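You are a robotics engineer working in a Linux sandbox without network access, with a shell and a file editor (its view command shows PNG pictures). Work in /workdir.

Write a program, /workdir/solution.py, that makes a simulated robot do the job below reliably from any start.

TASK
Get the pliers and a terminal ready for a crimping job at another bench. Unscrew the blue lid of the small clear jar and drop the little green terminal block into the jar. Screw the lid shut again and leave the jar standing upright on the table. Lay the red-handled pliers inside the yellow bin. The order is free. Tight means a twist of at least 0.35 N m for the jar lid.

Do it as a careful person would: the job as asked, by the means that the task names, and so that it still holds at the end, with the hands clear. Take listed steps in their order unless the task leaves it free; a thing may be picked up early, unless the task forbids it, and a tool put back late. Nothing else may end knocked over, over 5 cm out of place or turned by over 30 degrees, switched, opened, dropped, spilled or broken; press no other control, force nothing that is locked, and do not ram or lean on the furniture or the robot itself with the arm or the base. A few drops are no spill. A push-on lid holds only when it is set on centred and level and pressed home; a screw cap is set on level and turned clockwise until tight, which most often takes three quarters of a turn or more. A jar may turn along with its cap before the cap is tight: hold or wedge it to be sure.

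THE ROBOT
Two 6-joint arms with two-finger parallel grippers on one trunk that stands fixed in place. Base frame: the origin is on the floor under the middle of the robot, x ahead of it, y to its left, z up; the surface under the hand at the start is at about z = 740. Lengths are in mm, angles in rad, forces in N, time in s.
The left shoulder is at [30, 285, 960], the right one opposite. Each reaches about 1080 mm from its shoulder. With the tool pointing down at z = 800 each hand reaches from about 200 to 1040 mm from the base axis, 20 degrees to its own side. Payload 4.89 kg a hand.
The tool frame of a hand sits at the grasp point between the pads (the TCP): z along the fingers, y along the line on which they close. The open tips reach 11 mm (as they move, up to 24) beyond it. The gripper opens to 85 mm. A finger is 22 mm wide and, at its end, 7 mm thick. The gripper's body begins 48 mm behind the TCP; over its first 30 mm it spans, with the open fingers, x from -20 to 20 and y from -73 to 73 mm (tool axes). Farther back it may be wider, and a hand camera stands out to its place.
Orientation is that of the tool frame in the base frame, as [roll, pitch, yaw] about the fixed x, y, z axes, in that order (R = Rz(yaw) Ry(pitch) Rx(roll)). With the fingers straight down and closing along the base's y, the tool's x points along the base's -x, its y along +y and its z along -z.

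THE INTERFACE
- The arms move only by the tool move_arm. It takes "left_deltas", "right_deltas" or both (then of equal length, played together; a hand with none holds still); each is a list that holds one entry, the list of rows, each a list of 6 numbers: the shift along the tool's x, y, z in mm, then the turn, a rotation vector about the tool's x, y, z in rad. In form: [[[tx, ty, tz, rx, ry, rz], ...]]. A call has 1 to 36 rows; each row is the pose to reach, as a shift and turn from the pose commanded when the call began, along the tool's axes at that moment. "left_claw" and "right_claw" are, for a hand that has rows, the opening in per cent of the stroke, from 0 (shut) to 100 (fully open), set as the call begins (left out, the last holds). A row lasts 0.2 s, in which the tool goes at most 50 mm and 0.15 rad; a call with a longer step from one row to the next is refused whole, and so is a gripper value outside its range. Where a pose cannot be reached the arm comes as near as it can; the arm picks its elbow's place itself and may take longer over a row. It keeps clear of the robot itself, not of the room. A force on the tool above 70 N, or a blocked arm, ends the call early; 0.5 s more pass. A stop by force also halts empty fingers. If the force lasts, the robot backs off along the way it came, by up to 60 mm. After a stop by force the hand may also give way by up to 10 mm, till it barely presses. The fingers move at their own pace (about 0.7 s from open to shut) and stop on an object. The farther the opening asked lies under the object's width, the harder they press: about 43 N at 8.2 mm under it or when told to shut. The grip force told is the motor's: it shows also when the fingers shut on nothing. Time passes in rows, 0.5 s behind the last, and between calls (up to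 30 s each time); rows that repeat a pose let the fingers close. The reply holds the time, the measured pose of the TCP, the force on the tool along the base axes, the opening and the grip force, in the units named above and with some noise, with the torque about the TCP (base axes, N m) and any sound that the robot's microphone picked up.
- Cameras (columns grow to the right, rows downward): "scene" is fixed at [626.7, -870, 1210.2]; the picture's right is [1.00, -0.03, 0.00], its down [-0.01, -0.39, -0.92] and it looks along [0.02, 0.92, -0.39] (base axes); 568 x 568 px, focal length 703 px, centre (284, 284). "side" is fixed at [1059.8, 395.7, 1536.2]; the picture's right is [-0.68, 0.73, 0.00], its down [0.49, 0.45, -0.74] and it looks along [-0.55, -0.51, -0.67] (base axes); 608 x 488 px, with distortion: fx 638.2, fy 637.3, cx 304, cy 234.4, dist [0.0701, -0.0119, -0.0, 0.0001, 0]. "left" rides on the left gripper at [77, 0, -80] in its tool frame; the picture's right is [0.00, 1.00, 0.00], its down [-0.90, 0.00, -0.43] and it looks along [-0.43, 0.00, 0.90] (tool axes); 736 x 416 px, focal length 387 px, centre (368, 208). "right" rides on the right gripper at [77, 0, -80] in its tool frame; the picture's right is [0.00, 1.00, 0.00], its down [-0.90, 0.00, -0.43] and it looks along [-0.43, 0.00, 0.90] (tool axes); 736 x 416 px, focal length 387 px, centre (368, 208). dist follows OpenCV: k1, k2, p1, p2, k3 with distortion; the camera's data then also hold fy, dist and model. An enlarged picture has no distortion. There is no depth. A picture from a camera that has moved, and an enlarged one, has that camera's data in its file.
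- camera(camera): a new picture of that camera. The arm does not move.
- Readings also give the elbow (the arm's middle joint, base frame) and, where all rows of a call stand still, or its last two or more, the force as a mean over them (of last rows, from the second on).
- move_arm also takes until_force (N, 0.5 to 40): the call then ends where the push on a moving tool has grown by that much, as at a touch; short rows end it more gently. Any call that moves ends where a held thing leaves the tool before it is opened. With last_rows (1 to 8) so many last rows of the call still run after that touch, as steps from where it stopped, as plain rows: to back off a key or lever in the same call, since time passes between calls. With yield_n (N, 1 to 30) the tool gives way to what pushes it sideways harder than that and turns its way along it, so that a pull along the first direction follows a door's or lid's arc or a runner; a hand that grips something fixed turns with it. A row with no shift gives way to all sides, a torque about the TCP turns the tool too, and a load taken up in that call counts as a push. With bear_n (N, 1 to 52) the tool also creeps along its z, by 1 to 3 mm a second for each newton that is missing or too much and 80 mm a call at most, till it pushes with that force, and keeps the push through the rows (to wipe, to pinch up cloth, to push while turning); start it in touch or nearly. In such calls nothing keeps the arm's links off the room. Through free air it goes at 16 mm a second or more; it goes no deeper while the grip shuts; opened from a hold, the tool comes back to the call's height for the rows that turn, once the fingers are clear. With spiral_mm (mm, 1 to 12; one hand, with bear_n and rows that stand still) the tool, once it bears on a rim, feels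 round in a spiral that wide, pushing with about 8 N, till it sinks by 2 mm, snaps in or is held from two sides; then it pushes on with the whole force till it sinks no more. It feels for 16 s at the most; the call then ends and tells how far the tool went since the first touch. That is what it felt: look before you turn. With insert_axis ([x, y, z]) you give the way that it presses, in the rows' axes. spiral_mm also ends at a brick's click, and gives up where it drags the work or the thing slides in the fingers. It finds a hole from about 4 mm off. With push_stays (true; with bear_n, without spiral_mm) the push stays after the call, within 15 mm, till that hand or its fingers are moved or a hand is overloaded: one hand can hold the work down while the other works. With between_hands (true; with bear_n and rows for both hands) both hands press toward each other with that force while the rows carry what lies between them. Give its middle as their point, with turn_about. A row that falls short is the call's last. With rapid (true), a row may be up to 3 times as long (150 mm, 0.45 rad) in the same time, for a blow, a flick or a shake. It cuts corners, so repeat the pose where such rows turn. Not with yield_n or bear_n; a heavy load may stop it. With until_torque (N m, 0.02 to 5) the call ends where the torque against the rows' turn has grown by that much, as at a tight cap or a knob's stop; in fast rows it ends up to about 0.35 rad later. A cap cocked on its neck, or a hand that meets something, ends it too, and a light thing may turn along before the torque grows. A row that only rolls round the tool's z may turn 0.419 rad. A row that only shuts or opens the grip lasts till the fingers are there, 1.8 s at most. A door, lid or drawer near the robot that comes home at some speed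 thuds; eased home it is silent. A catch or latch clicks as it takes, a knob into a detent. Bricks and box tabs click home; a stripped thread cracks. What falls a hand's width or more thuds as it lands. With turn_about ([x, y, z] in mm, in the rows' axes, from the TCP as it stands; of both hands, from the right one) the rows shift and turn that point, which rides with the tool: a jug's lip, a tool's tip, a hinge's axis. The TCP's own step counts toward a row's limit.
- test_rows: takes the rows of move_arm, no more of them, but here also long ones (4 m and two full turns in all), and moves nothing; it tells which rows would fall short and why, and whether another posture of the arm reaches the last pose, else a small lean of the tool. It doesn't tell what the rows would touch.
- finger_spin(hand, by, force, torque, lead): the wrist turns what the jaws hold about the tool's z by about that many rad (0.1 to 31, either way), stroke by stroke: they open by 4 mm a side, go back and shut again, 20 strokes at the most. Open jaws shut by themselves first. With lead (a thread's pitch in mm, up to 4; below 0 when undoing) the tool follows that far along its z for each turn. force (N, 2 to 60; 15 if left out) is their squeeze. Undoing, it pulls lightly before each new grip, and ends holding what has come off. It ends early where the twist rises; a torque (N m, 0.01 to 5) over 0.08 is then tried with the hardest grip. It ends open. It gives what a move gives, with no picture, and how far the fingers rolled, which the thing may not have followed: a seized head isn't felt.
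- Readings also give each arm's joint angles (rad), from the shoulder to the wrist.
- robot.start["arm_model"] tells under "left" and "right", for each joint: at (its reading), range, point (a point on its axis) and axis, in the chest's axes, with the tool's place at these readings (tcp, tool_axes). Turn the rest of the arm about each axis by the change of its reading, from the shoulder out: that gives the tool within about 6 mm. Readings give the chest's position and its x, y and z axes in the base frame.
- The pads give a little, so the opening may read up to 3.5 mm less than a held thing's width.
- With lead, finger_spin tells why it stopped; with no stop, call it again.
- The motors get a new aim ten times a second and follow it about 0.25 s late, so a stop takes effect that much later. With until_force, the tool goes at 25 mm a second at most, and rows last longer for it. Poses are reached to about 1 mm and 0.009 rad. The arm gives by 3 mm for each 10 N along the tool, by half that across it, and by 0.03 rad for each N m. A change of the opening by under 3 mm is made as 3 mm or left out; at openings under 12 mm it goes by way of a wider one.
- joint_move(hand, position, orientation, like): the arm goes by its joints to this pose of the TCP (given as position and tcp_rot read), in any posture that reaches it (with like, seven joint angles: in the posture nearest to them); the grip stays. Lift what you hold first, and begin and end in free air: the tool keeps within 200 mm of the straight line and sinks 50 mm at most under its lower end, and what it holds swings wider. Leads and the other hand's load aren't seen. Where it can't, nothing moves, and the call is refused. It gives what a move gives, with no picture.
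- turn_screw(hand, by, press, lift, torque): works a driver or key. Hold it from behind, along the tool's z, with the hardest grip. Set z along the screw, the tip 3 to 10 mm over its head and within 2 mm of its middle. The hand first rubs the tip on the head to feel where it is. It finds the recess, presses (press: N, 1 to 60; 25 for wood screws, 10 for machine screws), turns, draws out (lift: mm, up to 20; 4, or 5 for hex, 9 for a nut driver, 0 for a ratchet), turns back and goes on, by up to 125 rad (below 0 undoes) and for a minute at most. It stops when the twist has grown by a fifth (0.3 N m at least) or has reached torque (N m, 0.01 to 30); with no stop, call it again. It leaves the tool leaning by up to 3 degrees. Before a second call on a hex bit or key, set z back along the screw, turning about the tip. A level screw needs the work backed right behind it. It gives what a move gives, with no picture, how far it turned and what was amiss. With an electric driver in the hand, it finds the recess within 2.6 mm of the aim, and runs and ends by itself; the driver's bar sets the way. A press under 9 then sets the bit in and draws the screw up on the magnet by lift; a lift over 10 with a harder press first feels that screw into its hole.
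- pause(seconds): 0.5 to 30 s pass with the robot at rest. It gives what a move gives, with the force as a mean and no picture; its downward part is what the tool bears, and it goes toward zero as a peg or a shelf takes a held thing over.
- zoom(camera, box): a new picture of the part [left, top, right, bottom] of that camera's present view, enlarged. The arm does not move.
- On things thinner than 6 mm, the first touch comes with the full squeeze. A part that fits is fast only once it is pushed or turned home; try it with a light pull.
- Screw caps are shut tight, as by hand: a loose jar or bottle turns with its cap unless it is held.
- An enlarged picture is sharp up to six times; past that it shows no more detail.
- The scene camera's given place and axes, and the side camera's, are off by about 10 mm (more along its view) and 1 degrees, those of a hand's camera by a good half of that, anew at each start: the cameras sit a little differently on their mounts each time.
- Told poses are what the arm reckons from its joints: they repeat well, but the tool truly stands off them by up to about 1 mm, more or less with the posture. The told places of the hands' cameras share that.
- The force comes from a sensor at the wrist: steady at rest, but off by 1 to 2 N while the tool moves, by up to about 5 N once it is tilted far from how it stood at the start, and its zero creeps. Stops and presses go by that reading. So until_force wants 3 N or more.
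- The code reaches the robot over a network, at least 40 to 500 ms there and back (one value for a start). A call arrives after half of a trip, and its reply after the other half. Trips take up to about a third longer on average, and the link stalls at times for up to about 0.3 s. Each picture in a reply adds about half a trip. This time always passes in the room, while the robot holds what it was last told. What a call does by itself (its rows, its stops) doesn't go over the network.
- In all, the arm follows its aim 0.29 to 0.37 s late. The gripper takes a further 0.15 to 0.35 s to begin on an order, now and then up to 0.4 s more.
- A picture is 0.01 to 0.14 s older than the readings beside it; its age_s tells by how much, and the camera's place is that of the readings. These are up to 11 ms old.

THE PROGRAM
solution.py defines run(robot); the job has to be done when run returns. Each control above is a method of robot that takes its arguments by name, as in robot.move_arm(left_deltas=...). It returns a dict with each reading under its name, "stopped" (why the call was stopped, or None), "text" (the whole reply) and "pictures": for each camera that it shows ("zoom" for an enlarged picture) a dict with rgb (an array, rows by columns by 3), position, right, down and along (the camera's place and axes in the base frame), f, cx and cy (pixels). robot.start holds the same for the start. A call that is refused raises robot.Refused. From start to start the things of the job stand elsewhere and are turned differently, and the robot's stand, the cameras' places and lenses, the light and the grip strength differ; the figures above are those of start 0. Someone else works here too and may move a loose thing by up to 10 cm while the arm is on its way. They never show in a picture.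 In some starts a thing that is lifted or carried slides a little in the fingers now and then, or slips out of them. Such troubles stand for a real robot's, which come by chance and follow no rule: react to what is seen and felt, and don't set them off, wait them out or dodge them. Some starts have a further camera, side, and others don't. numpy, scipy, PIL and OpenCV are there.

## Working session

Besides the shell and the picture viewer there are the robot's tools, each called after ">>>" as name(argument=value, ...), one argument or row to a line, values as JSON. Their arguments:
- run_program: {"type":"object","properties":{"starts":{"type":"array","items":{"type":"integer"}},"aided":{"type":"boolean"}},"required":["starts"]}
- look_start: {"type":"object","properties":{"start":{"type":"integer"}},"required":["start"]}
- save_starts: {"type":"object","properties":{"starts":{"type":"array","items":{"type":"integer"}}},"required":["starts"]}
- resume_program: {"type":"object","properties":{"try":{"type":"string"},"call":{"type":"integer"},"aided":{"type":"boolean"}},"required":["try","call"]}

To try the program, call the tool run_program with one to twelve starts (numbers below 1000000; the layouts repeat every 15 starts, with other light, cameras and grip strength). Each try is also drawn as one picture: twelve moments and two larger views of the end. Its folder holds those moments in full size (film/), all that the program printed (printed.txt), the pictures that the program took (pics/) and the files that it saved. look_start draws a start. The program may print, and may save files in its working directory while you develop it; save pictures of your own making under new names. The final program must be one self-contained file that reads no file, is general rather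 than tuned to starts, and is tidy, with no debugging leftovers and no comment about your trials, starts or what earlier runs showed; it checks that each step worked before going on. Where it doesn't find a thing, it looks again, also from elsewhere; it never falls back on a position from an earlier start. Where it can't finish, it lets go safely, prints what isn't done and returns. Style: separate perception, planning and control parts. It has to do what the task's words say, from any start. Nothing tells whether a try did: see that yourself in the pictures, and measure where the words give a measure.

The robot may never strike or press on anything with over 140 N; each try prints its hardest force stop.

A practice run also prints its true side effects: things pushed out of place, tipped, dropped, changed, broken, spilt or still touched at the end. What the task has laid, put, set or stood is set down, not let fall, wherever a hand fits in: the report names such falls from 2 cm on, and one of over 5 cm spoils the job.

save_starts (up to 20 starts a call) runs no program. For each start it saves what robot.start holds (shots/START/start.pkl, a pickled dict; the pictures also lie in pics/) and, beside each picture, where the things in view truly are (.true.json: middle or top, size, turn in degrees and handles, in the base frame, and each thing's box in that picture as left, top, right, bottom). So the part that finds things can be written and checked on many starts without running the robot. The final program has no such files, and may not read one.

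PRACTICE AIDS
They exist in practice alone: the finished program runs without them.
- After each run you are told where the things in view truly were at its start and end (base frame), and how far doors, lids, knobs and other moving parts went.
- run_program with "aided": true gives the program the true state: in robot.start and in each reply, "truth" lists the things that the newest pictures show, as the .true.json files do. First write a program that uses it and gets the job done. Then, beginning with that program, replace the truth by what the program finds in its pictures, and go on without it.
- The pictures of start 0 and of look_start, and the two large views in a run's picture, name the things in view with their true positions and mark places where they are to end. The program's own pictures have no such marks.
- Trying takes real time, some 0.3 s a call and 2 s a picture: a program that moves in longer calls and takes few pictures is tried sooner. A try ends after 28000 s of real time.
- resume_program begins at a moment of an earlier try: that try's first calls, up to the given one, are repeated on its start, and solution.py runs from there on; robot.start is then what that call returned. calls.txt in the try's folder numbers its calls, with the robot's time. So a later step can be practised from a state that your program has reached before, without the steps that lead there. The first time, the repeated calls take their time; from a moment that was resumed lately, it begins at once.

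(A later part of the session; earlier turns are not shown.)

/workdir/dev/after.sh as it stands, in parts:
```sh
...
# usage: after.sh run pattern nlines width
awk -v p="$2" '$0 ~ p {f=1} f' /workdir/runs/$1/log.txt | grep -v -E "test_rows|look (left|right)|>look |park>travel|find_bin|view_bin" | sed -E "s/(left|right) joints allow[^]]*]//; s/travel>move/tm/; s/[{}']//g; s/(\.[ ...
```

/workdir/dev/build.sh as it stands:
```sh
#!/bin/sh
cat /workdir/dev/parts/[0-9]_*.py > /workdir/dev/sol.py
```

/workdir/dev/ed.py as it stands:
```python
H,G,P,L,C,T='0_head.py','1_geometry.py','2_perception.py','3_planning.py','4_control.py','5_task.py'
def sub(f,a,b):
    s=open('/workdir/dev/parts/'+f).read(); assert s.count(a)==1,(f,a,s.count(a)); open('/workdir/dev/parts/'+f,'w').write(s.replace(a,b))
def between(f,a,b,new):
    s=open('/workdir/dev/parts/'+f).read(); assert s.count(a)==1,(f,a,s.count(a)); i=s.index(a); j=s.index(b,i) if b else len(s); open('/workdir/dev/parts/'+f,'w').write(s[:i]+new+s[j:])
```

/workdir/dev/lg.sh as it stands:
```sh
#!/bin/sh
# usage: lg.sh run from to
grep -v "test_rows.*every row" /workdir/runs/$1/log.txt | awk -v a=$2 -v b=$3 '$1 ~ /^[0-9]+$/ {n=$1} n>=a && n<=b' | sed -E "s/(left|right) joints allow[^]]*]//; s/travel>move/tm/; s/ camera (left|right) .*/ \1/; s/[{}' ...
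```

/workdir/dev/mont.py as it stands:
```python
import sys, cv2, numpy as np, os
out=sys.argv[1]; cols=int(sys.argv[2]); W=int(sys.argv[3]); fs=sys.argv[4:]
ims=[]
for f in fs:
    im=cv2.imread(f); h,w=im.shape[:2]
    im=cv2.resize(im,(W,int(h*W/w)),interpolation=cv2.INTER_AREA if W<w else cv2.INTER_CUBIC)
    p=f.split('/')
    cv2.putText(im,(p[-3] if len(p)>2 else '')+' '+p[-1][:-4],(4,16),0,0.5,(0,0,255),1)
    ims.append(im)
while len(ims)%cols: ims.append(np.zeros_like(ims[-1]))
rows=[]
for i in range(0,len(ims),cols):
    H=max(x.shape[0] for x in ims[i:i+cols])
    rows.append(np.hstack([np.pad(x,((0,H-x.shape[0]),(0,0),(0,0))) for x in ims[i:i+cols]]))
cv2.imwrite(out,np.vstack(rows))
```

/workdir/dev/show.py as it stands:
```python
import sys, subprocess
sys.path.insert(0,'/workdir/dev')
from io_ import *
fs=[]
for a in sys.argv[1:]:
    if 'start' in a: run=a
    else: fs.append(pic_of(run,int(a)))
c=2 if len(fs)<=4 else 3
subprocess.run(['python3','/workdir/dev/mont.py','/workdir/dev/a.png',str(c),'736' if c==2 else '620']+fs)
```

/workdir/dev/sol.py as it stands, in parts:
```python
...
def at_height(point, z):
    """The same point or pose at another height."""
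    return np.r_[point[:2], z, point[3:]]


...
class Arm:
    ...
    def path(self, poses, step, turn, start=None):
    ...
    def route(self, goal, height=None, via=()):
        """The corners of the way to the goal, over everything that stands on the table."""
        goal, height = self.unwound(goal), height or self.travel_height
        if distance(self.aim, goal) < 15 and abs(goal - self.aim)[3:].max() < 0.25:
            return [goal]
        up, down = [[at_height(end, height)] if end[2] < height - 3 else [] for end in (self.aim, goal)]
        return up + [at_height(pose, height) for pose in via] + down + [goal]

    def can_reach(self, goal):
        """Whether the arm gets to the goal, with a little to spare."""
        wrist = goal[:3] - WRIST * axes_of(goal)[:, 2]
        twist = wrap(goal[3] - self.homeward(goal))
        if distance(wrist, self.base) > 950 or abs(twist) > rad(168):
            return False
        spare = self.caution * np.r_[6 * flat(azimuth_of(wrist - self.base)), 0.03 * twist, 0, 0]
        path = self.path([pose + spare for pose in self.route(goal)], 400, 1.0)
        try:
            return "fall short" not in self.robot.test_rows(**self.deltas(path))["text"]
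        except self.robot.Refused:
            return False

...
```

>>> run_program(
  starts=[209,210,211,212,213,214,215,216,217,218,219,220],
  aided=true,
)

```text
start 209: the program ran to its end; ended at 620 s after 307 calls; force stops 0; side effects: none; picture: runs/026_start209/film.png
truly, at the start (base frame, mm): parts jar middle [600.0, 50.0, 775.0], turned -90.0 degrees; terminal block middle [771.0, -15.0, 745.0], turned 179.0 degrees; pliers middle [653.0, -329.0, 748.0], turned -170.0 degrees; parts bin middle [471.0, 516.0, 802.0], turned 123.0 degrees; jar lid middle [600.0, 50.0, 807.0], turned -90.0 degrees; claw boom middle [786.0, 288.0, 826.0], turned to -0.0 degrees (shut -25.0, open 50.0); stripboard middle [675.0, -195.0, 748.0], turned -84.0 degrees; claw turntable middle [791.0, 335.0, 815.0], turned to -0.0 degrees (shut -75.0, open 75.0); claw finger middle [775.0, 196.0, 828.0], turned to 17.5 degrees (shut 0.0, open 35.0); claw wrist middle [789.0, 235.0, 815.0], turned to 0.0 degrees (shut -75.0, open 75.0)
truly, at the end (base frame, mm): parts jar middle [601.0, 50.0, 775.0], turned -92.0 degrees; terminal block middle [599.0, 49.0, 749.0], turned -26.0 degrees; pliers middle [475.0, 527.0, 752.0], turned -147.0 degrees; parts bin middle [471.0, 516.0, 802.0], turned 122.0 degrees; tester slider middle [711.0, -457.0, 764.0], slid to -0.0 (shut 0.0, open 10.0)
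truly, parts that move: claw boom turns from -25 (shut) to 50 (open) degrees: -0 at the start, -0 to -0 on the way, -0 at the end; claw turntable turns from -75 (shut) to 75 (open) degrees: -0 at the start, -0 to -0 on the way, -0 at the end; claw finger turns from 0 (shut) to 35 (open) degrees: 17.5 at the start, 17.5 to 17.5 on the way, 17.5 at the end; claw wrist turns from -75 (shut) to 75 (open) degrees: 0 at the start, 0 to 0 on the way, 0 at the end; pan knob turns from -150 (shut) to 150 (open) degrees: 0 at the start, 0 to 0 on the way, 0 at the end; claw thumb turns from 0 (shut) to 35 (open) degrees: 17.5 at the start, 17.5 to 17.5 on the way, 17.5 at the end; tester slider slides from 0 (shut) to 10 (open) mm: -0 at the start, -0 to -0 on the way, -0 at the end; claw knob turns from -150 (shut) to 150 (open) degrees: 0 at the start, 0 to 0 on the way, 0 at the end
Trouble: the fingers met something on their way down to the pliers.
Trouble: the fingers met something on their way down to the pliers.
Done: the pliers lie in the bin.
Done: the terminal block is in the jar.
Done: the lid is screwed tight.
Done: the jar stands upright.

start 210: the program ran to its end; ended at 391 s after 226 calls; force stops 0; side effects: none; picture: runs/026_start210/film.png
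truly, at the start (base frame, mm): parts jar middle [650.0, 0.0, 775.0], turned -90.0 degrees; terminal block middle [755.0, -163.0, 745.0], turned 156.0 degrees; pliers middle [807.0, -266.0, 748.0], turned -94.0 degrees; parts bin middle [607.0, 185.0, 802.0], turned 95.0 degrees; jar lid middle [650.0, 0.0, 807.0], turned -90.0 degrees; claw finger middle [825.0, 146.0, 828.0], turned to 17.5 degrees (shut 0.0, open 35.0); stripboard middle [725.0, -245.0, 748.0], turned -84.0 degrees; claw boom middle [836.0, 238.0, 826.0], turned to -0.0 degrees (shut -25.0, open 50.0); claw wrist middle [839.0, 185.0, 815.0], turned to 0.0 degrees (shut -75.0, open 75.0); claw turntable middle [841.0, 285.0, 815.0], turned to -0.0 degrees (shut -75.0, open 75.0); claw thumb middle [865.0, 146.0, 828.0], turned to 17.5 degrees (shut 0.0, open 35.0)
truly, at the end (base frame, mm): parts jar middle [652.0, -1.0, 775.0], turned -92.0 degrees; terminal block middle [653.0, -1.0, 749.0], turned -34.0 degrees; pliers middle [600.0, 178.0, 752.0], turned 5.0 degrees; parts bin middle [607.0, 185.0, 802.0], turned 95.0 degrees
truly, parts that move: claw finger turns from 0 (shut) to 35 (open) degrees: 17.5 at the start, 17.5 to 17.5 on the way, 17.5 at the end; claw boom turns from -25 (shut) to 50 (open) degrees: -0 at the start, -0 to -0 on the way, -0 at the end; claw wrist turns from -75 (shut) to 75 (open) degrees: 0 at the start, 0 to 0 on the way, 0 at the end; claw turntable turns from -75 (shut) to 75 (open) degrees: -0 at the start, -0 to -0 on the way, -0 at the end; claw thumb turns from 0 (shut) to 35 (open) degrees: 17.5 at the start, 17.5 to 17.5 on the way, 17.5 at the end; tester slider slides from 0 (shut) to 10 (open) mm: -0 at the start, -0 to -0 on the way, -0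 at the end
Done: the pliers lie in the bin.
Done: the terminal block is in the jar.
Done: the lid is screwed tight.
Done: the jar stands upright.

start 211: the program ran to its end; ended at 482 s after 267 calls; force stops 0; side effects: none; picture: runs/026_start211/film.png
truly, at the start (base frame, mm): parts jar middle [650.0, 0.0, 775.0], turned -90.0 degrees; terminal block middle [717.0, -20.0, 745.0], turned 108.0 degrees; pliers middle [803.0, -170.0, 748.0], turned -88.0 degrees; parts bin middle [634.0, 219.0, 802.0], turned 22.0 degrees; jar lid middle [650.0, 0.0, 807.0], turned -90.0 degrees
truly, at the end (base frame, mm): parts jar middle [650.0, -1.0, 775.0], turned -92.0 degrees; terminal block middle [649.0, -1.0, 749.0], turned 146.0 degrees; pliers middle [645.0, 210.0, 752.0], turned 112.0 degrees; parts bin middle [634.0, 219.0, 802.0], turned 22.0 degrees
truly, parts that move: claw finger turns from 0 (shut) to 35 (open) degrees: 17.5 at the start, 17.5 to 17.5 on the way, 17.5 at the end; claw thumb turns from 0 (shut) to 35 (open) degrees: 17.5 at the start, 17.5 to 17.5 on the way, 17.5 at the end; claw wrist turns from -75 (shut) to 75 (open) degrees: 0 at the start, 0 to 0 on the way, 0 at the end; claw boom turns from -25 (shut) to 50 (open) degrees: -0 at the start, -0 to -0 on the way, -0 at the end; claw turntable turns from -75 (shut) to 75 (open) degrees: -0 at the start, -0 to -0 on the way, -0 at the end
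Trouble: the terminal block slipped out of the fingers.
Done: the pliers lie in the bin.
Done: the terminal block is in the jar.
Done: the lid is screwed tight.
Done: the jar stands upright.

start 212: the program ran to its end; ended at 394 s after 228 calls; force stops 0; side effects: none; picture: runs/026_start212/film.png
truly, at the start (base frame, mm): parts jar middle [650.0, 0.0, 775.0], turned -90.0 degrees; terminal block middle [776.0, -152.0, 745.0], turned -15.0 degrees; pliers middle [763.0, -333.0, 748.0], turned 172.0 degrees; parts bin middle [580.0, 191.0, 802.0], turned -174.0 degrees; jar lid middle [650.0, 0.0, 807.0], turned -90.0 degrees; claw finger middle [825.0, 146.0, 828.0], turned to 17.5 degrees (shut 0.0, open 35.0); claw boom middle [836.0, 238.0, 826.0], turned to -0.0 degrees (shut -25.0, open 50.0)
truly, at the end (base frame, mm): parts jar middle [648.0, -1.0, 775.0], turned -91.0 degrees; terminal block middle [646.0, 0.0, 749.0], turned -34.0 degrees; pliers middle [588.0, 181.0, 752.0], turned 97.0 degrees; parts bin middle [580.0, 191.0, 802.0], turned -174.0 degrees
truly, parts that move: claw finger turns from 0 (shut) to 35 (open) degrees: 17.5 at the start, 17.5 to 17.5 on the way, 17.5 at the end; claw boom turns from -25 (shut) to 50 (open) degrees: -0 at the start, -0 to -0 on the way, -0 at the end; claw thumb turns from 0 (shut) to 35 (open) degrees: 17.5 at the start, 17.5 to 17.5 on the way, 17.5 at the end; claw wrist turns from -75 (shut) to 75 (open) degrees: 0 at the start, 0 to 0 on the way, 0 at the end; claw turntable turns from -75 (shut) to 75 (open) degrees: -0 at the start, -0 to -0 on the way, -0 at the end; tester slider slides from 0 (shut) to 10 (open) mm: -0 at the start, -0 to -0 on the way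, -0 at the end; heater switch turns from -12 (shut) to 12 (open) degrees: -12 at the start, -12 to -12 on the way, -12 at the end
Done: the pliers lie in the bin.
Done: the terminal block is in the jar.
Done: the lid is screwed tight.
Done: the jar stands upright.

start 213: the program ran to its end; ended at 462 s after 235 calls; force stops 0; side effects: none; picture: runs/026_start213/film.png
truly, at the start (base frame, mm): parts jar middle [600.0, 50.0, 775.0], turned -90.0 degrees; terminal block middle [695.0, 3.0, 745.0], turned 52.0 degrees; pliers middle [775.0, -197.0, 748.0], turned -89.0 degrees; parts bin middle [505.0, 264.0, 802.0], turned -58.0 degrees; jar lid middle [600.0, 50.0, 807.0], turned -90.0 degrees; stripboard middle [675.0, -195.0, 748.0], turned -84.0 degrees
truly, at the end (base frame, mm): parts jar middle [601.0, 50.0, 775.0], turned -92.0 degrees; terminal block middle [600.0, 51.0, 749.0], turned 152.0 degrees; pliers middle [503.0, 253.0, 752.0], turned 32.0 degrees; parts bin middle [505.0, 264.0, 802.0], turned -58.0 degrees; tester slider middle [711.0, -457.0, 764.0], slid to -0.0 (shut 0.0, open 10.0)
truly, parts that move: pan knob turns from -150 (shut) to 150 (open) degrees: 0 at the start, 0 to 0 on the way, 0 at the end; claw finger turns from 0 (shut) to 35 (open) degrees: 17.5 at the start, 17.5 to 17.5 on the way, 17.5 at the end; claw thumb turns from 0 (shut) to 35 (open) degrees: 17.5 at the start, 17.5 to 17.5 on the way, 17.5 at the end; claw wrist turns from -75 (shut) to 75 (open) degrees: 0 at the start, 0 to 0 on the way, 0 at the end; claw boom turns from -25 (shut) to 50 (open) degrees: -0 at the start, -0 to -0 on the way, -0 at the end; claw turntable turns from -75 (shut) to 75 (open) degrees: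 -0 at the start, -0 to -0 on the way, -0 at the end; tester slider slides from 0 (shut) to 10 (open) mm: -0 at the start, -0 to -0 on the way, -0 at the end
Done: the pliers lie in the bin.
Done: the terminal block is in the jar.
Done: the lid is screwed tight.
Done: the jar stands upright.

start 214: the program ran to its end; ended at 471 s after 232 calls; force stops 0; side effects: none; picture: runs/026_start214/film.png
truly, at the start (base frame, mm): parts jar middle [650.0, 50.0, 775.0], turned -90.0 degrees; terminal block middle [802.0, -74.0, 745.0], turned -72.0 degrees; pliers middle [701.0, -296.0, 748.0], turned 169.0 degrees; parts bin middle [617.0, 271.0, 802.0], turned -59.0 degrees; stripboard middle [725.0, -195.0, 748.0], turned -84.0 degrees; jar lid middle [650.0, 50.0, 807.0], turned -90.0 degrees
truly, at the end (base frame, mm): parts jar middle [652.0, 50.0, 775.0], turned -93.0 degrees; terminal block middle [650.0, 51.0, 749.0], turned -29.0 degrees; pliers middle [623.0, 283.0, 752.0], turned -148.0 degrees; parts bin middle [617.0, 271.0, 802.0], turned -59.0 degrees
truly, parts that move: claw finger turns from 0 (shut) to 35 (open) degrees: 17.5 at the start, 17.5 to 17.5 on the way, 17.5 at the end; claw thumb turns from 0 (shut) to 35 (open) degrees: 17.5 at the start, 17.5 to 17.5 on the way, 17.5 at the end; claw wrist turns from -75 (shut) to 75 (open) degrees: 0 at the start, 0 to 0 on the way, 0 at the end; claw boom turns from -25 (shut) to 50 (open) degrees: -0 at the start, -0 to -0 on the way, -0 at the end; claw turntable turns from -75 (shut) to 75 (open) degrees: -0 at the start, -0 to -0 on the way, -0 at the end; tester slider slides from 0 (shut) to 10 (open) mm: -0 at the start, -0 to -0 on the way, -0 at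 the end; heater switch turns from -12 (shut) to 12 (open) degrees: -12 at the start, -12 to -12 on the way, -12 at the end
Done: the pliers lie in the bin.
Done: the terminal block is in the jar.
Done: the lid is screwed tight.
Done: the jar stands upright.

start 215: the program ran to its end; ended at 576 s after 327 calls; force stops 0; side effects: none; picture: runs/026_start215/film.png
truly, at the start (base frame, mm): parts jar middle [650.0, 50.0, 775.0], turned -90.0 degrees; terminal block middle [715.0, -95.0, 745.0], turned -172.0 degrees; pliers middle [807.0, -216.0, 748.0], turned -94.0 degrees; parts bin middle [515.0, 339.0, 802.0], turned -108.0 degrees; jar lid middle [650.0, 50.0, 807.0], turned -90.0 degrees; stripboard middle [725.0, -195.0, 748.0], turned -84.0 degrees
truly, at the end (base frame, mm): parts jar middle [648.0, 50.0, 775.0], turned -92.0 degrees; terminal block middle [647.0, 51.0, 749.0], turned 149.0 degrees; pliers middle [521.0, 345.0, 752.0], turned 163.0 degrees; parts bin middle [515.0, 339.0, 802.0], turned -108.0 degrees
truly, parts that move: claw finger turns from 0 (shut) to 35 (open) degrees: 17.5 at the start, 17.5 to 17.5 on the way, 17.5 at the end; claw thumb turns from 0 (shut) to 35 (open) degrees: 17.5 at the start, 17.5 to 17.5 on the way, 17.5 at the end; claw wrist turns from -75 (shut) to 75 (open) degrees: 0 at the start, 0 to 0 on the way, 0 at the end; claw boom turns from -25 (shut) to 50 (open) degrees: -0 at the start, -0 to -0 on the way, -0 at the end; claw turntable turns from -75 (shut) to 75 (open) degrees: -0 at the start, -0 to -0 on the way, -0 at the end; tester slider slides from 0 (shut) to 10 (open) mm: -0 at the start, -0 to -0 on the way, -0 at the end; heater switch turns from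 -12 (shut) to 12 (open) degrees: -12 at the start, -12 to -12 on the way, -12 at the end
Trouble: the pliers slipped out of the fingers.
Trouble: the pliers slipped out of the fingers.
Trouble: the last look does not show the pliers.
Done: the pliers lie in the bin.
Done: the terminal block is in the jar.
Done: the lid is screwed tight.
Done: the jar stands upright.

start 216: the program ran to its end; ended at 401 s after 233 calls; force stops 0; side effects: none; picture: runs/026_start216/film.png
truly, at the start (base frame, mm): parts jar middle [700.0, 0.0, 775.0], turned -90.0 degrees; terminal block middle [856.0, -88.0, 745.0], turned -62.0 degrees; pliers middle [865.0, -168.0, 748.0], turned -176.0 degrees; parts bin middle [667.0, 190.0, 802.0], turned -74.0 degrees; jar lid middle [700.0, 0.0, 807.0], turned -90.0 degrees
truly, at the end (base frame, mm): parts jar middle [700.0, -1.0, 775.0], turned -92.0 degrees; terminal block middle [699.0, 0.0, 749.0], turned 145.0 degrees; pliers middle [674.0, 198.0, 752.0], turned -163.0 degrees; parts bin middle [667.0, 190.0, 802.0], turned -74.0 degrees
truly, parts that move: claw finger turns from 0 (shut) to 35 (open) degrees: 17.5 at the start, 17.5 to 17.5 on the way, 17.5 at the end; claw thumb turns from 0 (shut) to 35 (open) degrees: 17.5 at the start, 17.5 to 17.5 on the way, 17.5 at the end; claw wrist turns from -75 (shut) to 75 (open) degrees: 0 at the start, 0 to 0 on the way, 0 at the end; claw boom turns from -25 (shut) to 50 (open) degrees: -0 at the start, -0 to -0 on the way, -0 at the end; claw turntable turns from -75 (shut) to 75 (open) degrees: -0 at the start, -0 to -0 on the way, -0 at the end
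Done: the pliers lie in the bin.
Done: the terminal block is in the jar.
Done: the lid is screwed tight.
Done: the jar stands upright.

start 217: the program ran to its end; ended at 406 s after 229 calls; force stops 0; side effects: none; picture: runs/026_start217/film.png
truly, at the start (base frame, mm): parts jar middle [600.0, -50.0, 775.0], turned -90.0 degrees; terminal block middle [688.0, -203.0, 745.0], turned 149.0 degrees; pliers middle [530.0, -294.0, 748.0], turned 138.0 degrees; parts bin middle [520.0, 282.0, 802.0], turned -80.0 degrees; claw boom middle [786.0, 188.0, 826.0], turned to -0.0 degrees (shut -25.0, open 50.0); jar lid middle [600.0, -50.0, 807.0], turned -90.0 degrees; claw turntable middle [791.0, 235.0, 815.0], turned to -0.0 degrees (shut -75.0, open 75.0); claw finger middle [775.0, 96.0, 828.0], turned to 17.5 degrees (shut 0.0, open 35.0); claw wrist middle [789.0, 135.0, 815.0], turned to 0.0 degrees (shut -75.0, open 75.0); stripboard middle [675.0, -295.0, 748.0], turned -84.0 degrees; claw thumb middle [815.0, 96.0, 828.0], turned to 17.5 degrees (shut 0.0, open 35.0)
truly, at the end (base frame, mm): parts jar middle [601.0, -50.0, 775.0], turned -92.0 degrees; terminal block middle [602.0, -50.0, 749.0], turned -30.0 degrees; pliers middle [530.0, 293.0, 752.0], turned -170.0 degrees; parts bin middle [520.0, 282.0, 802.0], turned -80.0 degrees; tester slider middle [711.0, -557.0, 764.0], slid to -0.0 (shut 0.0, open 10.0); cell tester middle [695.0, -525.0, 755.0], turned -90.0 degrees
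truly, parts that move: claw boom turns from -25 (shut) to 50 (open) degrees: -0 at the start, -0 to -0 on the way, -0 at the end; claw turntable turns from -75 (shut) to 75 (open) degrees: -0 at the start, -0 to -0 on the way, -0 at the end; claw finger turns from 0 (shut) to 35 (open) degrees: 17.5 at the start, 17.5 to 17.5 on the way, 17.5 at the end; claw wrist turns from -75 (shut) to 75 (open) degrees: 0 at the start, 0 to 0 on the way, 0 at the end; claw thumb turns from 0 (shut) to 35 (open) degrees: 17.5 at the start, 17.5 to 17.5 on the way, 17.5 at the end; pan knob turns from -150 (shut) to 150 (open) degrees: 0 at the start, 0 to 0 on the way, 0 at the end; roll knob turns from -150 (shut) to 150 (open) degrees: -0 at the start, -0 to -0 on the way, -0 at the end; tilt knob turns from -150 (shut) to 150 (open) degrees: -50 at the start, -50 to -50 on the way, -50 at the end
Done: the pliers lie in the bin.
Done: the terminal block is in the jar.
Done: the lid is screwed tight.
Done: the jar stands upright.

start 218: the program ran to its end; ended at 521 s after 229 calls; force stops 0; side effects: none; picture: runs/026_start218/film.png
truly, at the start (base frame, mm): parts jar middle [650.0, 0.0, 775.0], turned -90.0 degrees; terminal block middle [748.0, -169.0, 745.0], turned 108.0 degrees; pliers middle [739.0, -346.0, 748.0], turned -174.0 degrees; parts bin middle [577.0, 226.0, 802.0], turned 136.0 degrees; jar lid middle [650.0, 0.0, 807.0], turned -90.0 degrees; stripboard middle [725.0, -245.0, 748.0], turned -84.0 degrees
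truly, at the end (base frame, mm): parts jar middle [651.0, -1.0, 775.0], turned -92.0 degrees; terminal block middle [650.0, 0.0, 749.0], turned 143.0 degrees; pliers middle [579.0, 237.0, 752.0], turned -134.0 degrees; parts bin middle [577.0, 226.0, 802.0], turned 136.0 degrees
truly, parts that move: claw finger turns from 0 (shut) to 35 (open) degrees: 17.5 at the start, 17.5 to 17.5 on the way, 17.5 at the end; claw thumb turns from 0 (shut) to 35 (open) degrees: 17.5 at the start, 17.5 to 17.5 on the way, 17.5 at the end; claw wrist turns from -75 (shut) to 75 (open) degrees: 0 at the start, 0 to 0 on the way, 0 at the end; claw boom turns from -25 (shut) to 50 (open) degrees: -0 at the start, -0 to -0 on the way, -0 at the end; claw turntable turns from -75 (shut) to 75 (open) degrees: -0 at the start, -0 to -0 on the way, -0 at the end; tester slider slides from 0 (shut) to 10 (open) mm: -0 at the start, -0 to -0 on the way, -0 at the end; heater switch turns from -12 (shut) to 12 (open) degrees: -12 at the start, -12 to -12 on the way, -12 at the end
Done: the pliers lie in the bin.
Done: the terminal block is in the jar.
Done: the lid is screwed tight.
Done: the jar stands upright.

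start 219: the program ran to its end; ended at 977 s after 610 calls; force stops 0; side effects: none; picture: runs/026_start219/film.png
truly, at the start (base frame, mm): parts jar middle [700.0, 50.0, 775.0], turned -90.0 degrees; terminal block middle [896.0, -20.0, 745.0], turned 106.0 degrees; pliers middle [894.0, -113.0, 748.0], turned -3.0 degrees; parts bin middle [650.0, 274.0, 802.0], turned 68.0 degrees; claw boom middle [886.0, 288.0, 826.0], turned to -0.0 degrees (shut -25.0, open 50.0); claw finger middle [875.0, 196.0, 828.0], turned to 17.5 degrees (shut 0.0, open 35.0); claw turntable middle [891.0, 335.0, 815.0], turned to -0.0 degrees (shut -75.0, open 75.0); claw wrist middle [889.0, 235.0, 815.0], turned to 0.0 degrees (shut -75.0, open 75.0); jar lid middle [700.0, 50.0, 807.0], turned -90.0 degrees; claw thumb middle [915.0, 196.0, 828.0], turned to 17.5 degrees (shut 0.0, open 35.0); servo claw rig middle [895.0, 335.0, 765.0], turned -90.0 degrees; servo lead rig plug middle [916.0, 387.0, 762.0], turned -90.0 degrees; stripboard middle [775.0, -195.0, 748.0], turned -84.0 degrees
truly, at the end (base frame, mm): parts jar middle [701.0, 49.0, 775.0], turned -92.0 degrees; terminal block middle [701.0, 49.0, 749.0], turned -33.0 degrees; pliers middle [896.0, -104.0, 748.0], turned -2.0 degrees; parts bin middle [650.0, 274.0, 802.0], turned 68.0 degrees
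truly, parts that move: claw boom turns from -25 (shut) to 50 (open) degrees: -0 at the start, -0 to -0 on the way, -0 at the end; claw finger turns from 0 (shut) to 35 (open) degrees: 17.5 at the start, 17.5 to 17.5 on the way, 17.5 at the end; claw turntable turns from -75 (shut) to 75 (open) degrees: -0 at the start, -0 to -0 on the way, -0 at the end; claw wrist turns from -75 (shut) to 75 (open) degrees: 0 at the start, 0 to 0 on the way, 0 at the end; claw thumb turns from 0 (shut) to 35 (open) degrees: 17.5 at the start, 17.5 to 17.5 on the way, 17.5 at the end; claw knob turns from -150 (shut) to 150 (open) degrees: 0 at the start, 0 to 0 on the way, 0 at the end; tilt knob turns from -150 (shut) to 150 (open) degrees: -50 at the start, -50 to -50 on the way, -50 at the end
Trouble: the place for the pliers is out of reach.
Trouble: the place for the pliers is out of reach.
Trouble: the place for the pliers is out of reach.
Trouble: the place for the pliers is out of reach.
Trouble: the place for the pliers is out of reach.
Trouble: the place for the pliers is out of reach.
Trouble: the place for the pliers is out of reach.
Trouble: the place for the pliers is out of reach.
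Trouble: the place for the pliers is out of reach.
NOT DONE: the pliers lie in the bin.
Done: the terminal block is in the jar.
Done: the lid is screwed tight.
Done: the jar stands upright.

start 220: the program ran to its end; ended at 479 s after 261 calls; force stops 0; side effects: none; picture: runs/026_start220/film.png
truly, at the start (base frame, mm): parts jar middle [650.0, 50.0, 775.0], turned -90.0 degrees; terminal block middle [826.0, -20.0, 745.0], turned 0.0 degrees; pliers middle [820.0, -172.0, 748.0], turned -77.0 degrees; parts bin middle [536.0, 370.0, 802.0], turned -170.0 degrees; jar lid middle [650.0, 50.0, 807.0], turned -90.0 degrees; stripboard middle [725.0, -195.0, 748.0], turned -84.0 degrees; claw boom middle [836.0, 288.0, 826.0], turned to -0.0 degrees (shut -25.0, open 50.0); claw turntable middle [841.0, 335.0, 815.0], turned to -0.0 degrees (shut -75.0, open 75.0); claw finger middle [825.0, 196.0, 828.0], turned to 17.5 degrees (shut 0.0, open 35.0); claw wrist middle [839.0, 235.0, 815.0], turned to 0.0 degrees (shut -75.0, open 75.0)
truly, at the end (base frame, mm): parts jar middle [649.0, 49.0, 775.0], turned -92.0 degrees; terminal block middle [648.0, 49.0, 749.0], turned -31.0 degrees; pliers middle [545.0, 359.0, 752.0], turned 100.0 degrees; parts bin middle [536.0, 370.0, 802.0], turned -170.0 degrees
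truly, parts that move: claw boom turns from -25 (shut) to 50 (open) degrees: -0 at the start, -0 to -0 on the way, -0 at the end; claw turntable turns from -75 (shut) to 75 (open) degrees: -0 at the start, -0 to -0 on the way, -0 at the end; claw finger turns from 0 (shut) to 35 (open) degrees: 17.5 at the start, 17.5 to 17.5 on the way, 17.5 at the end; claw wrist turns from -75 (shut) to 75 (open) degrees: 0 at the start, 0 to 0 on the way, 0 at the end; claw thumb turns from 0 (shut) to 35 (open) degrees: 17.5 at the start, 17.5 to 17.5 on the way, 17.5 at the end; heater switch turns from -12 (shut) to 12 (open) degrees: -12 at the start, -12 to -12 on the way, -12 at the end; tester slider slides from 0 (shut) to 10 (open) mm: -0 at the start, -0 to -0 on the way, -0 at the end; voltage dial turns from 0 (shut) to 270 (open) degrees: 112.5 at the start, 112.5 to 112.5 on the way, 112.5 at the end
Done: the pliers lie in the bin.
Done: the terminal block is in the jar.
Done: the lid is screwed tight.
Done: the jar stands upright.
```

```bash
cd /workdir; python3 dev/rep.py 026 | cut -c1-170 | uniq -f1; n=$(grep -B3 -m1 "out of reach" runs/026_start219/log.txt | grep -oE "^[0-9]+" | tail -1); echo $n; awk -v a=$((n-24)) -v b=$((n+1)) '$1 ~ /^[0-9]+$/ {n=$1} n>=a && n<=b' runs/026_start219/log.txt | sed -E "s/(left|right) joints allow[^]]*]//; s/ T=\[[^]]*\]//" | cut -c1-210
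```

```text
026_start209 twist ['0.56'] spirals 0 Fmax 5.3 
   81 bring_near>pick>lower the fingers met something on their way down to 
026_start210 twist ['0.58'] spirals 0 Fmax 4.1 
026_start211 twist ['0.59'] spirals 0 Fmax 3.6 
   191 fill>pick>rise the terminal block slipped out of the fingers. 1.9s [520, -108, 766]->[520, -108, 852] terminal block [520, -110, 745] 89.0 0
026_start212 twist ['0.58'] spirals 0 Fmax 5.8 
026_start213 twist ['0.59'] spirals 0 Fmax 4.4 
026_start214 twist ['0.58'] spirals 0 Fmax 3.6 
026_start215 twist ['0.59'] spirals 0 Fmax 9.1 
   83 step>pick>rise the pliers slipped out of the fingers. 1.7s [812, -224, 762]->[812, -224, 860] pliers [804, -222, 748] -92.0 1
   116 step>pick>rise the pliers slipped out of the fingers. 1.8s [811, -231, 762]->[811, -231, 866] pliers [801, -228, 748] -92.0 1
   142 pick>hover>lower the last look does not show the pliers.
026_start216 twist ['0.45'] spirals 0 Fmax 3.9 
026_start217 twist ['0.61'] spirals 0 Fmax 3.5 
026_start218 twist ['0.46'] spirals 0 Fmax 4.5 
026_start219 twist ['0.56'] spirals 0 Fmax 3.5 NOT DONE
   88 bring_near>pick>rise the place for the pliers is out of reach.
026_start220 twist ['0.57'] spirals 0 Fmax 3.7 
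90
66 direct_hand>choose_grasp>can_reach test_rows right  right hand would fall short: row 3 (row 3: joint 3 at its end (1 is at the shoulder); short by 5.0 mm and 0.27
67 direct_hand>choose_grasp>can_reach test_rows right  right hand would fall short: row 1 (row 1: joint 3 at its end (1 is at the shoulder); short by 6.0 mm and 0.05
68 use>park>travel  right  t=87.6 [430.2, -539.4, 1099.7] h=-179.8 l=0.2 F=[0.4, 0.5, -0.2] gap=85.1 
69 bring_near>choose_grasp>can_reach test_rows right  right hand would fall short: row 4, 5 (row 4: joint 3, 6 at its end (1 is at the shoulder); short by 8.0 mm an
70 bring_near>choose_grasp>can_reach test_rows right  right hand would fall short: row 2 (row 2: joint 3 at its end (1 is at the shoulder); short by 7.0 mm and 0.0 
71 bring_near>choose_grasp>can_reach test_rows right  right hand would fall short: row 4, 5 (row 4: joint 6 at its end (1 is at the shoulder); short by 8.0 mm and 0
72 bring_near>choose_grasp>can_reach test_rows right  every row is in reach
73 look_at>first_reached>can_reach test_rows right  every row is in reach
74 choose_spot>look_at>travel  right {'right_claw': 100.0} t=91.9 [617.7, -27.5, 1036.1] h=-145.0 l=22.1 F=[-0.9, 0.3, -1.2] gap=85.1 
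75 choose_spot>look_at>look camera right {'camera': 'right'} 
76 bring_near>choose_spot>can_reach test_rows right  every row is in reach
77 hover>choose_grasp>can_reach test_rows right  right hand would fall short: row 3 (row 3: joint 3 at its end (1 is at the shoulder); short by 7.0 mm and 0.05
78 hover>choose_grasp>can_reach test_rows right  right hand would fall short: row 2 (row 2: joint 3 at its end (1 is at the shoulder); short by 11.0 mm and 0.0
79 hover>choose_grasp>can_reach test_rows right  every row is in reach
80 pick>hover>travel  right {'right_claw': 74.29358705172527} t=98.6 [898.3, -104.7, 890.9] h=-2.9 l=11.9 F=[0.6, -0.5, 0.3] gap=63.2 
81 pick>hover>lower  right {'until_force': 6} t=102.6 [898.5, -103.5, 818.2] h=-2.9 l=11.9 F=[0.6, -0.6, 0.9] gap=63.2 
82 pick>hover>look camera right {'camera': 'right'} 
      = find_pliers Thing(place=([ 897.95, -104.38,  739.27]), yaw=np.float64(-0.04508422450076477), spread=np.float64(0.4240894981935955))
83 hover>choose_grasp>can_reach test_rows right  every row is in reach
84 bring_near>pick>hover  right {'right_claw': 74.61657588022776} t=106.7 [901.7, -105.3, 816.9] h=-2.7 l=0.2 F=[0.2, -0.3, -0.4] gap=63.2 
85 bring_near>pick>lower  right {'until_force': 4.0} t=110.9 [901.8, -104.8, 758.3] h=-2.6 l=0.2 F=[0.2, 0.3, 1.1] gap=63.2 stopped in row 14 (right hand): the force on the tool changed by as much as was asked;
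86 step>bring_near>pick  right  t=112.1 [901.7, -104.9, 762.9] h=-2.6 l=0.2 F=[0.1, -0.3, 0.0] gap=63.2 
87 bring_near>pick>grip  right {'right_claw': 0.0} t=114.6 [901.8, -105.1, 763.1] h=-2.6 l=0.2 F=[0.2, 0.1, -0.2] gap=48.8 
        * pliers [894.0, -112.0, 748.0] -3.0 1
88 bring_near>pick>rise  right  t=116.6 [901.7, -104.3, 851.5] h=-2.6 l=0.3 F=[-0.4, 0.2, -2.7] gap=48.8 
        * pliers [893.0, -112.0, 836.0] -3.0 1
89 bring_near>first_reached>can_reach test_rows right  right hand would fall short: row 1, 5, 6, 7 (row 1: joint 3 at its end (1 is at the shoulder); short by 11.0 m
90 bring_near>first_reached>can_reach test_rows right  right hand would fall short: row 1 (row 1: joint 3 at its end (1 is at the shoulder); short by 11.0 mm and 0.0
  >>> Trouble: the place for the pliers is out of reach.
91 clear_hands>set_down>lower  right {'until_force': 4.0} t=122.6 [902.0, -105.0, 763.3] h=-2.6 l=0.2 F=[-0.1, 0.2, -1.8] gap=48.8 stopped in row 19 (right hand): the force on the tool changed by as much as was
        * pliers [894.0, -112.0, 748.0] -3.0 1
```

```bash
cd /workdir/dev; python3 - <<'E'
from ed import *
sub(C,'''        path = self.path([pose + spare for pose in self.route(goal)], 400, 1.0)
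''','''        path = self.path([at_height(goal, max(goal[2], self.travel_height)) + spare, goal + spare], 400, 1.0)
''')
sub(C,'''"""Whether the arm gets to the goal, with a little to spare."""''','''"""Whether the arm gets to the goal from above, with a little to spare."""''')
E
./build.sh; cd ..; dev/lg.sh 026_start209 74 125 150 | grep -E "find_pl|\* pl|lower|Trouble|grip" | head -30; echo;  dev/lg.sh 026_start215 117 165 150 | grep -E "find_pl|\* pl|lower|Trouble|grip|look r|look l" | head -30
```

```text
77 pick>hover>lower right force: 6 t=122.0 [649.3,-338.1,817.7] h=-170.3 l=0.1 F=[-0.1,0.5,0.1] T=[-0.06,0.01,0.01] gap=63.2 
 = find_pliers ([ 656.28,-337.06, 739.87]),yaw=(-2.97),spread=(0.31))
81 bring_near>pick>lower right force: 4.0 t=130.7 [652.2,-337.3,766.4] h=-170.3 l=0.0 F=[0.2,-0.1,1.4] T=[0.01,0.01,0.01] gap=56.4 stopped in row 8 (r
 >>> Trouble: the fingers met something on their way down to the pliers.
 = find_pliers ([ 653.34,-337.79, 739.87]),yaw=(-2.97),spread=(0.02))
103 pick>hover>lower right force: 6 t=172.2 [649.7,-338.5,817.7] h=-170.2 l=0.3 F=[-0.6,-0.2,0.0] T=[0.04,-0.07,0.0] gap=63.2 
 = find_pliers ([ 656.41,-337.17, 739.87]),yaw=(-2.97),spread=(0.28))
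107 bring_near>pick>lower right force: 4.0 t=180.3 [652.3,-337.4,764.7] h=-170.2 l=0.4 F=[-0.4,-0.3,0.9] T=[-0.02,-0.07,-0.01] gap=63.2 stopped in row
 >>> Trouble: the fingers met something on their way down to the pliers.
 = find_pliers ([ 653.94,-337.86, 739.87]),yaw=(-2.97),spread=(0.10))

117 clear_hands>grip right right_claw: 16.47 t=168.7 [811.1,-231.3,866.4] h=87.9 l=0.4 F=[-0.2,0.1,-0.3] T=[-0.01,-0.02,-0.01] gap=13.9 
122 glance_at_jar>look_at>look left
125 view_bin>look_at>look left
132 confirm>look_at>look right
 = find_pliers ([ 807.13,-229.9 , 738.96]),yaw=(-1.60),spread=(0.22))
138 view_bin>look_at>look right
142 pick>hover>lower right force: 6 t=208.3 [807.2,-233.5,816.2] h=87.9 l=0.4 F=[-0.5,0.3,1.0] T=[-0.04,-0.06,0.01] gap=64.1 
 * pliers [778.0,-142.0,748.0] -117.0 1
143 pick>hover>look right
 = find_pliers None
 >>> Trouble: the last look does not show the pliers.
148 glance_at_jar>look_at>look left
151 view_bin>look_at>look left
156 confirm>look_at>look right
 = find_pliers ([ 791.07,-151.61, 738.96]),yaw=(-2.27),spread=(24.19))
162 confirm>look_at>look right
 = find_pliers ([ 791.58,-152.31, 738.96]),yaw=(-2.26),spread=(24.08))
```

```bash
cd /workdir; dev/lg.sh 026_start209 125 140 150 | grep -E "find_pl|\* pl|lower|Trouble|grip|look r" | head; python3 dev/show.py 026_start209 78 104; python3 dev/show.py 026_start215 157 ; cp dev/a.png dev/b.png; python3 dev/show.py 026_start209 78 026_start215 157
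```

```text
128 pick>hover>lower right force: 6 t=221.6 [608.6,-345.5,819.9] h=-170.5 l=0.1 F=[-0.2,0.0,0.1] T=[0.01,-0.03,0.01] gap=39.6 
129 pick>hover>look right
 = find_pliers ([ 652.04,-338.13, 739.87]),yaw=(-2.97),spread=(0.08))
132 bring_near>pick>lower right force: 4.0 t=231.0 [606.5,-345.7,763.1] h=-170.5 l=0.0 F=[-0.5,0.7,1.0] T=[-0.09,-0.07,0.01] gap=39.6 stopped in row 1
134 bring_near>pick>grip right right_claw: 0.0 t=234.2 [606.6,-345.8,765.3] h=-170.5 l=0.1 F=[-1.4,0.7,0.4] T=[0.01,-0.05,0.02] gap=24.1 
 * pliers [653.0,-330.0,834.0] -170.0 1
 * pliers [476.0,-65.0,834.0] 90.0 1
138 bring_near>set_down>lower right force: 4.0 t=246.6 [470.4,-14.3,765.6] h=90.0 l=0.1 F=[-0.3,0.4,-1.7] T=[0.09,-0.05,0.0] gap=24.1 stopped in row 1
 * pliers [477.0,-64.0,748.0] 90.0 1
139 bring_near>set_down>grip right right_claw: 41.29 t=248.3 [470.4,-14.3,765.8] h=90.0 l=0.1 F=[-0.3,0.2,0.2] T=[-0.01,-0.05,-0.01] gap=34.8 Traceback (most recent call last):
  File "/workdir/dev/show.py", line 7, in <module>
    else: fs.append(pic_of(run,int(a)))
                    ~~~~~~^^^^^^^^^^^^
  File "/workdir/dev/io_.py", line 16, in pic_of
    return F[calls.index(call)]
             ~~~~~~~~~~~^^^^^^
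ValueError: 157 is not in list
Traceback (most recent call last):
  File "/workdir/dev/show.py", line 7, in <module>
    else: fs.append(pic_of(run,int(a)))
                    ~~~~~~^^^^^^^^^^^^
  File "/workdir/dev/io_.py", line 16, in pic_of
    return F[calls.index(call)]
             ~~~~~~~~~~~^^^^^^
ValueError: 157 is not in list
```

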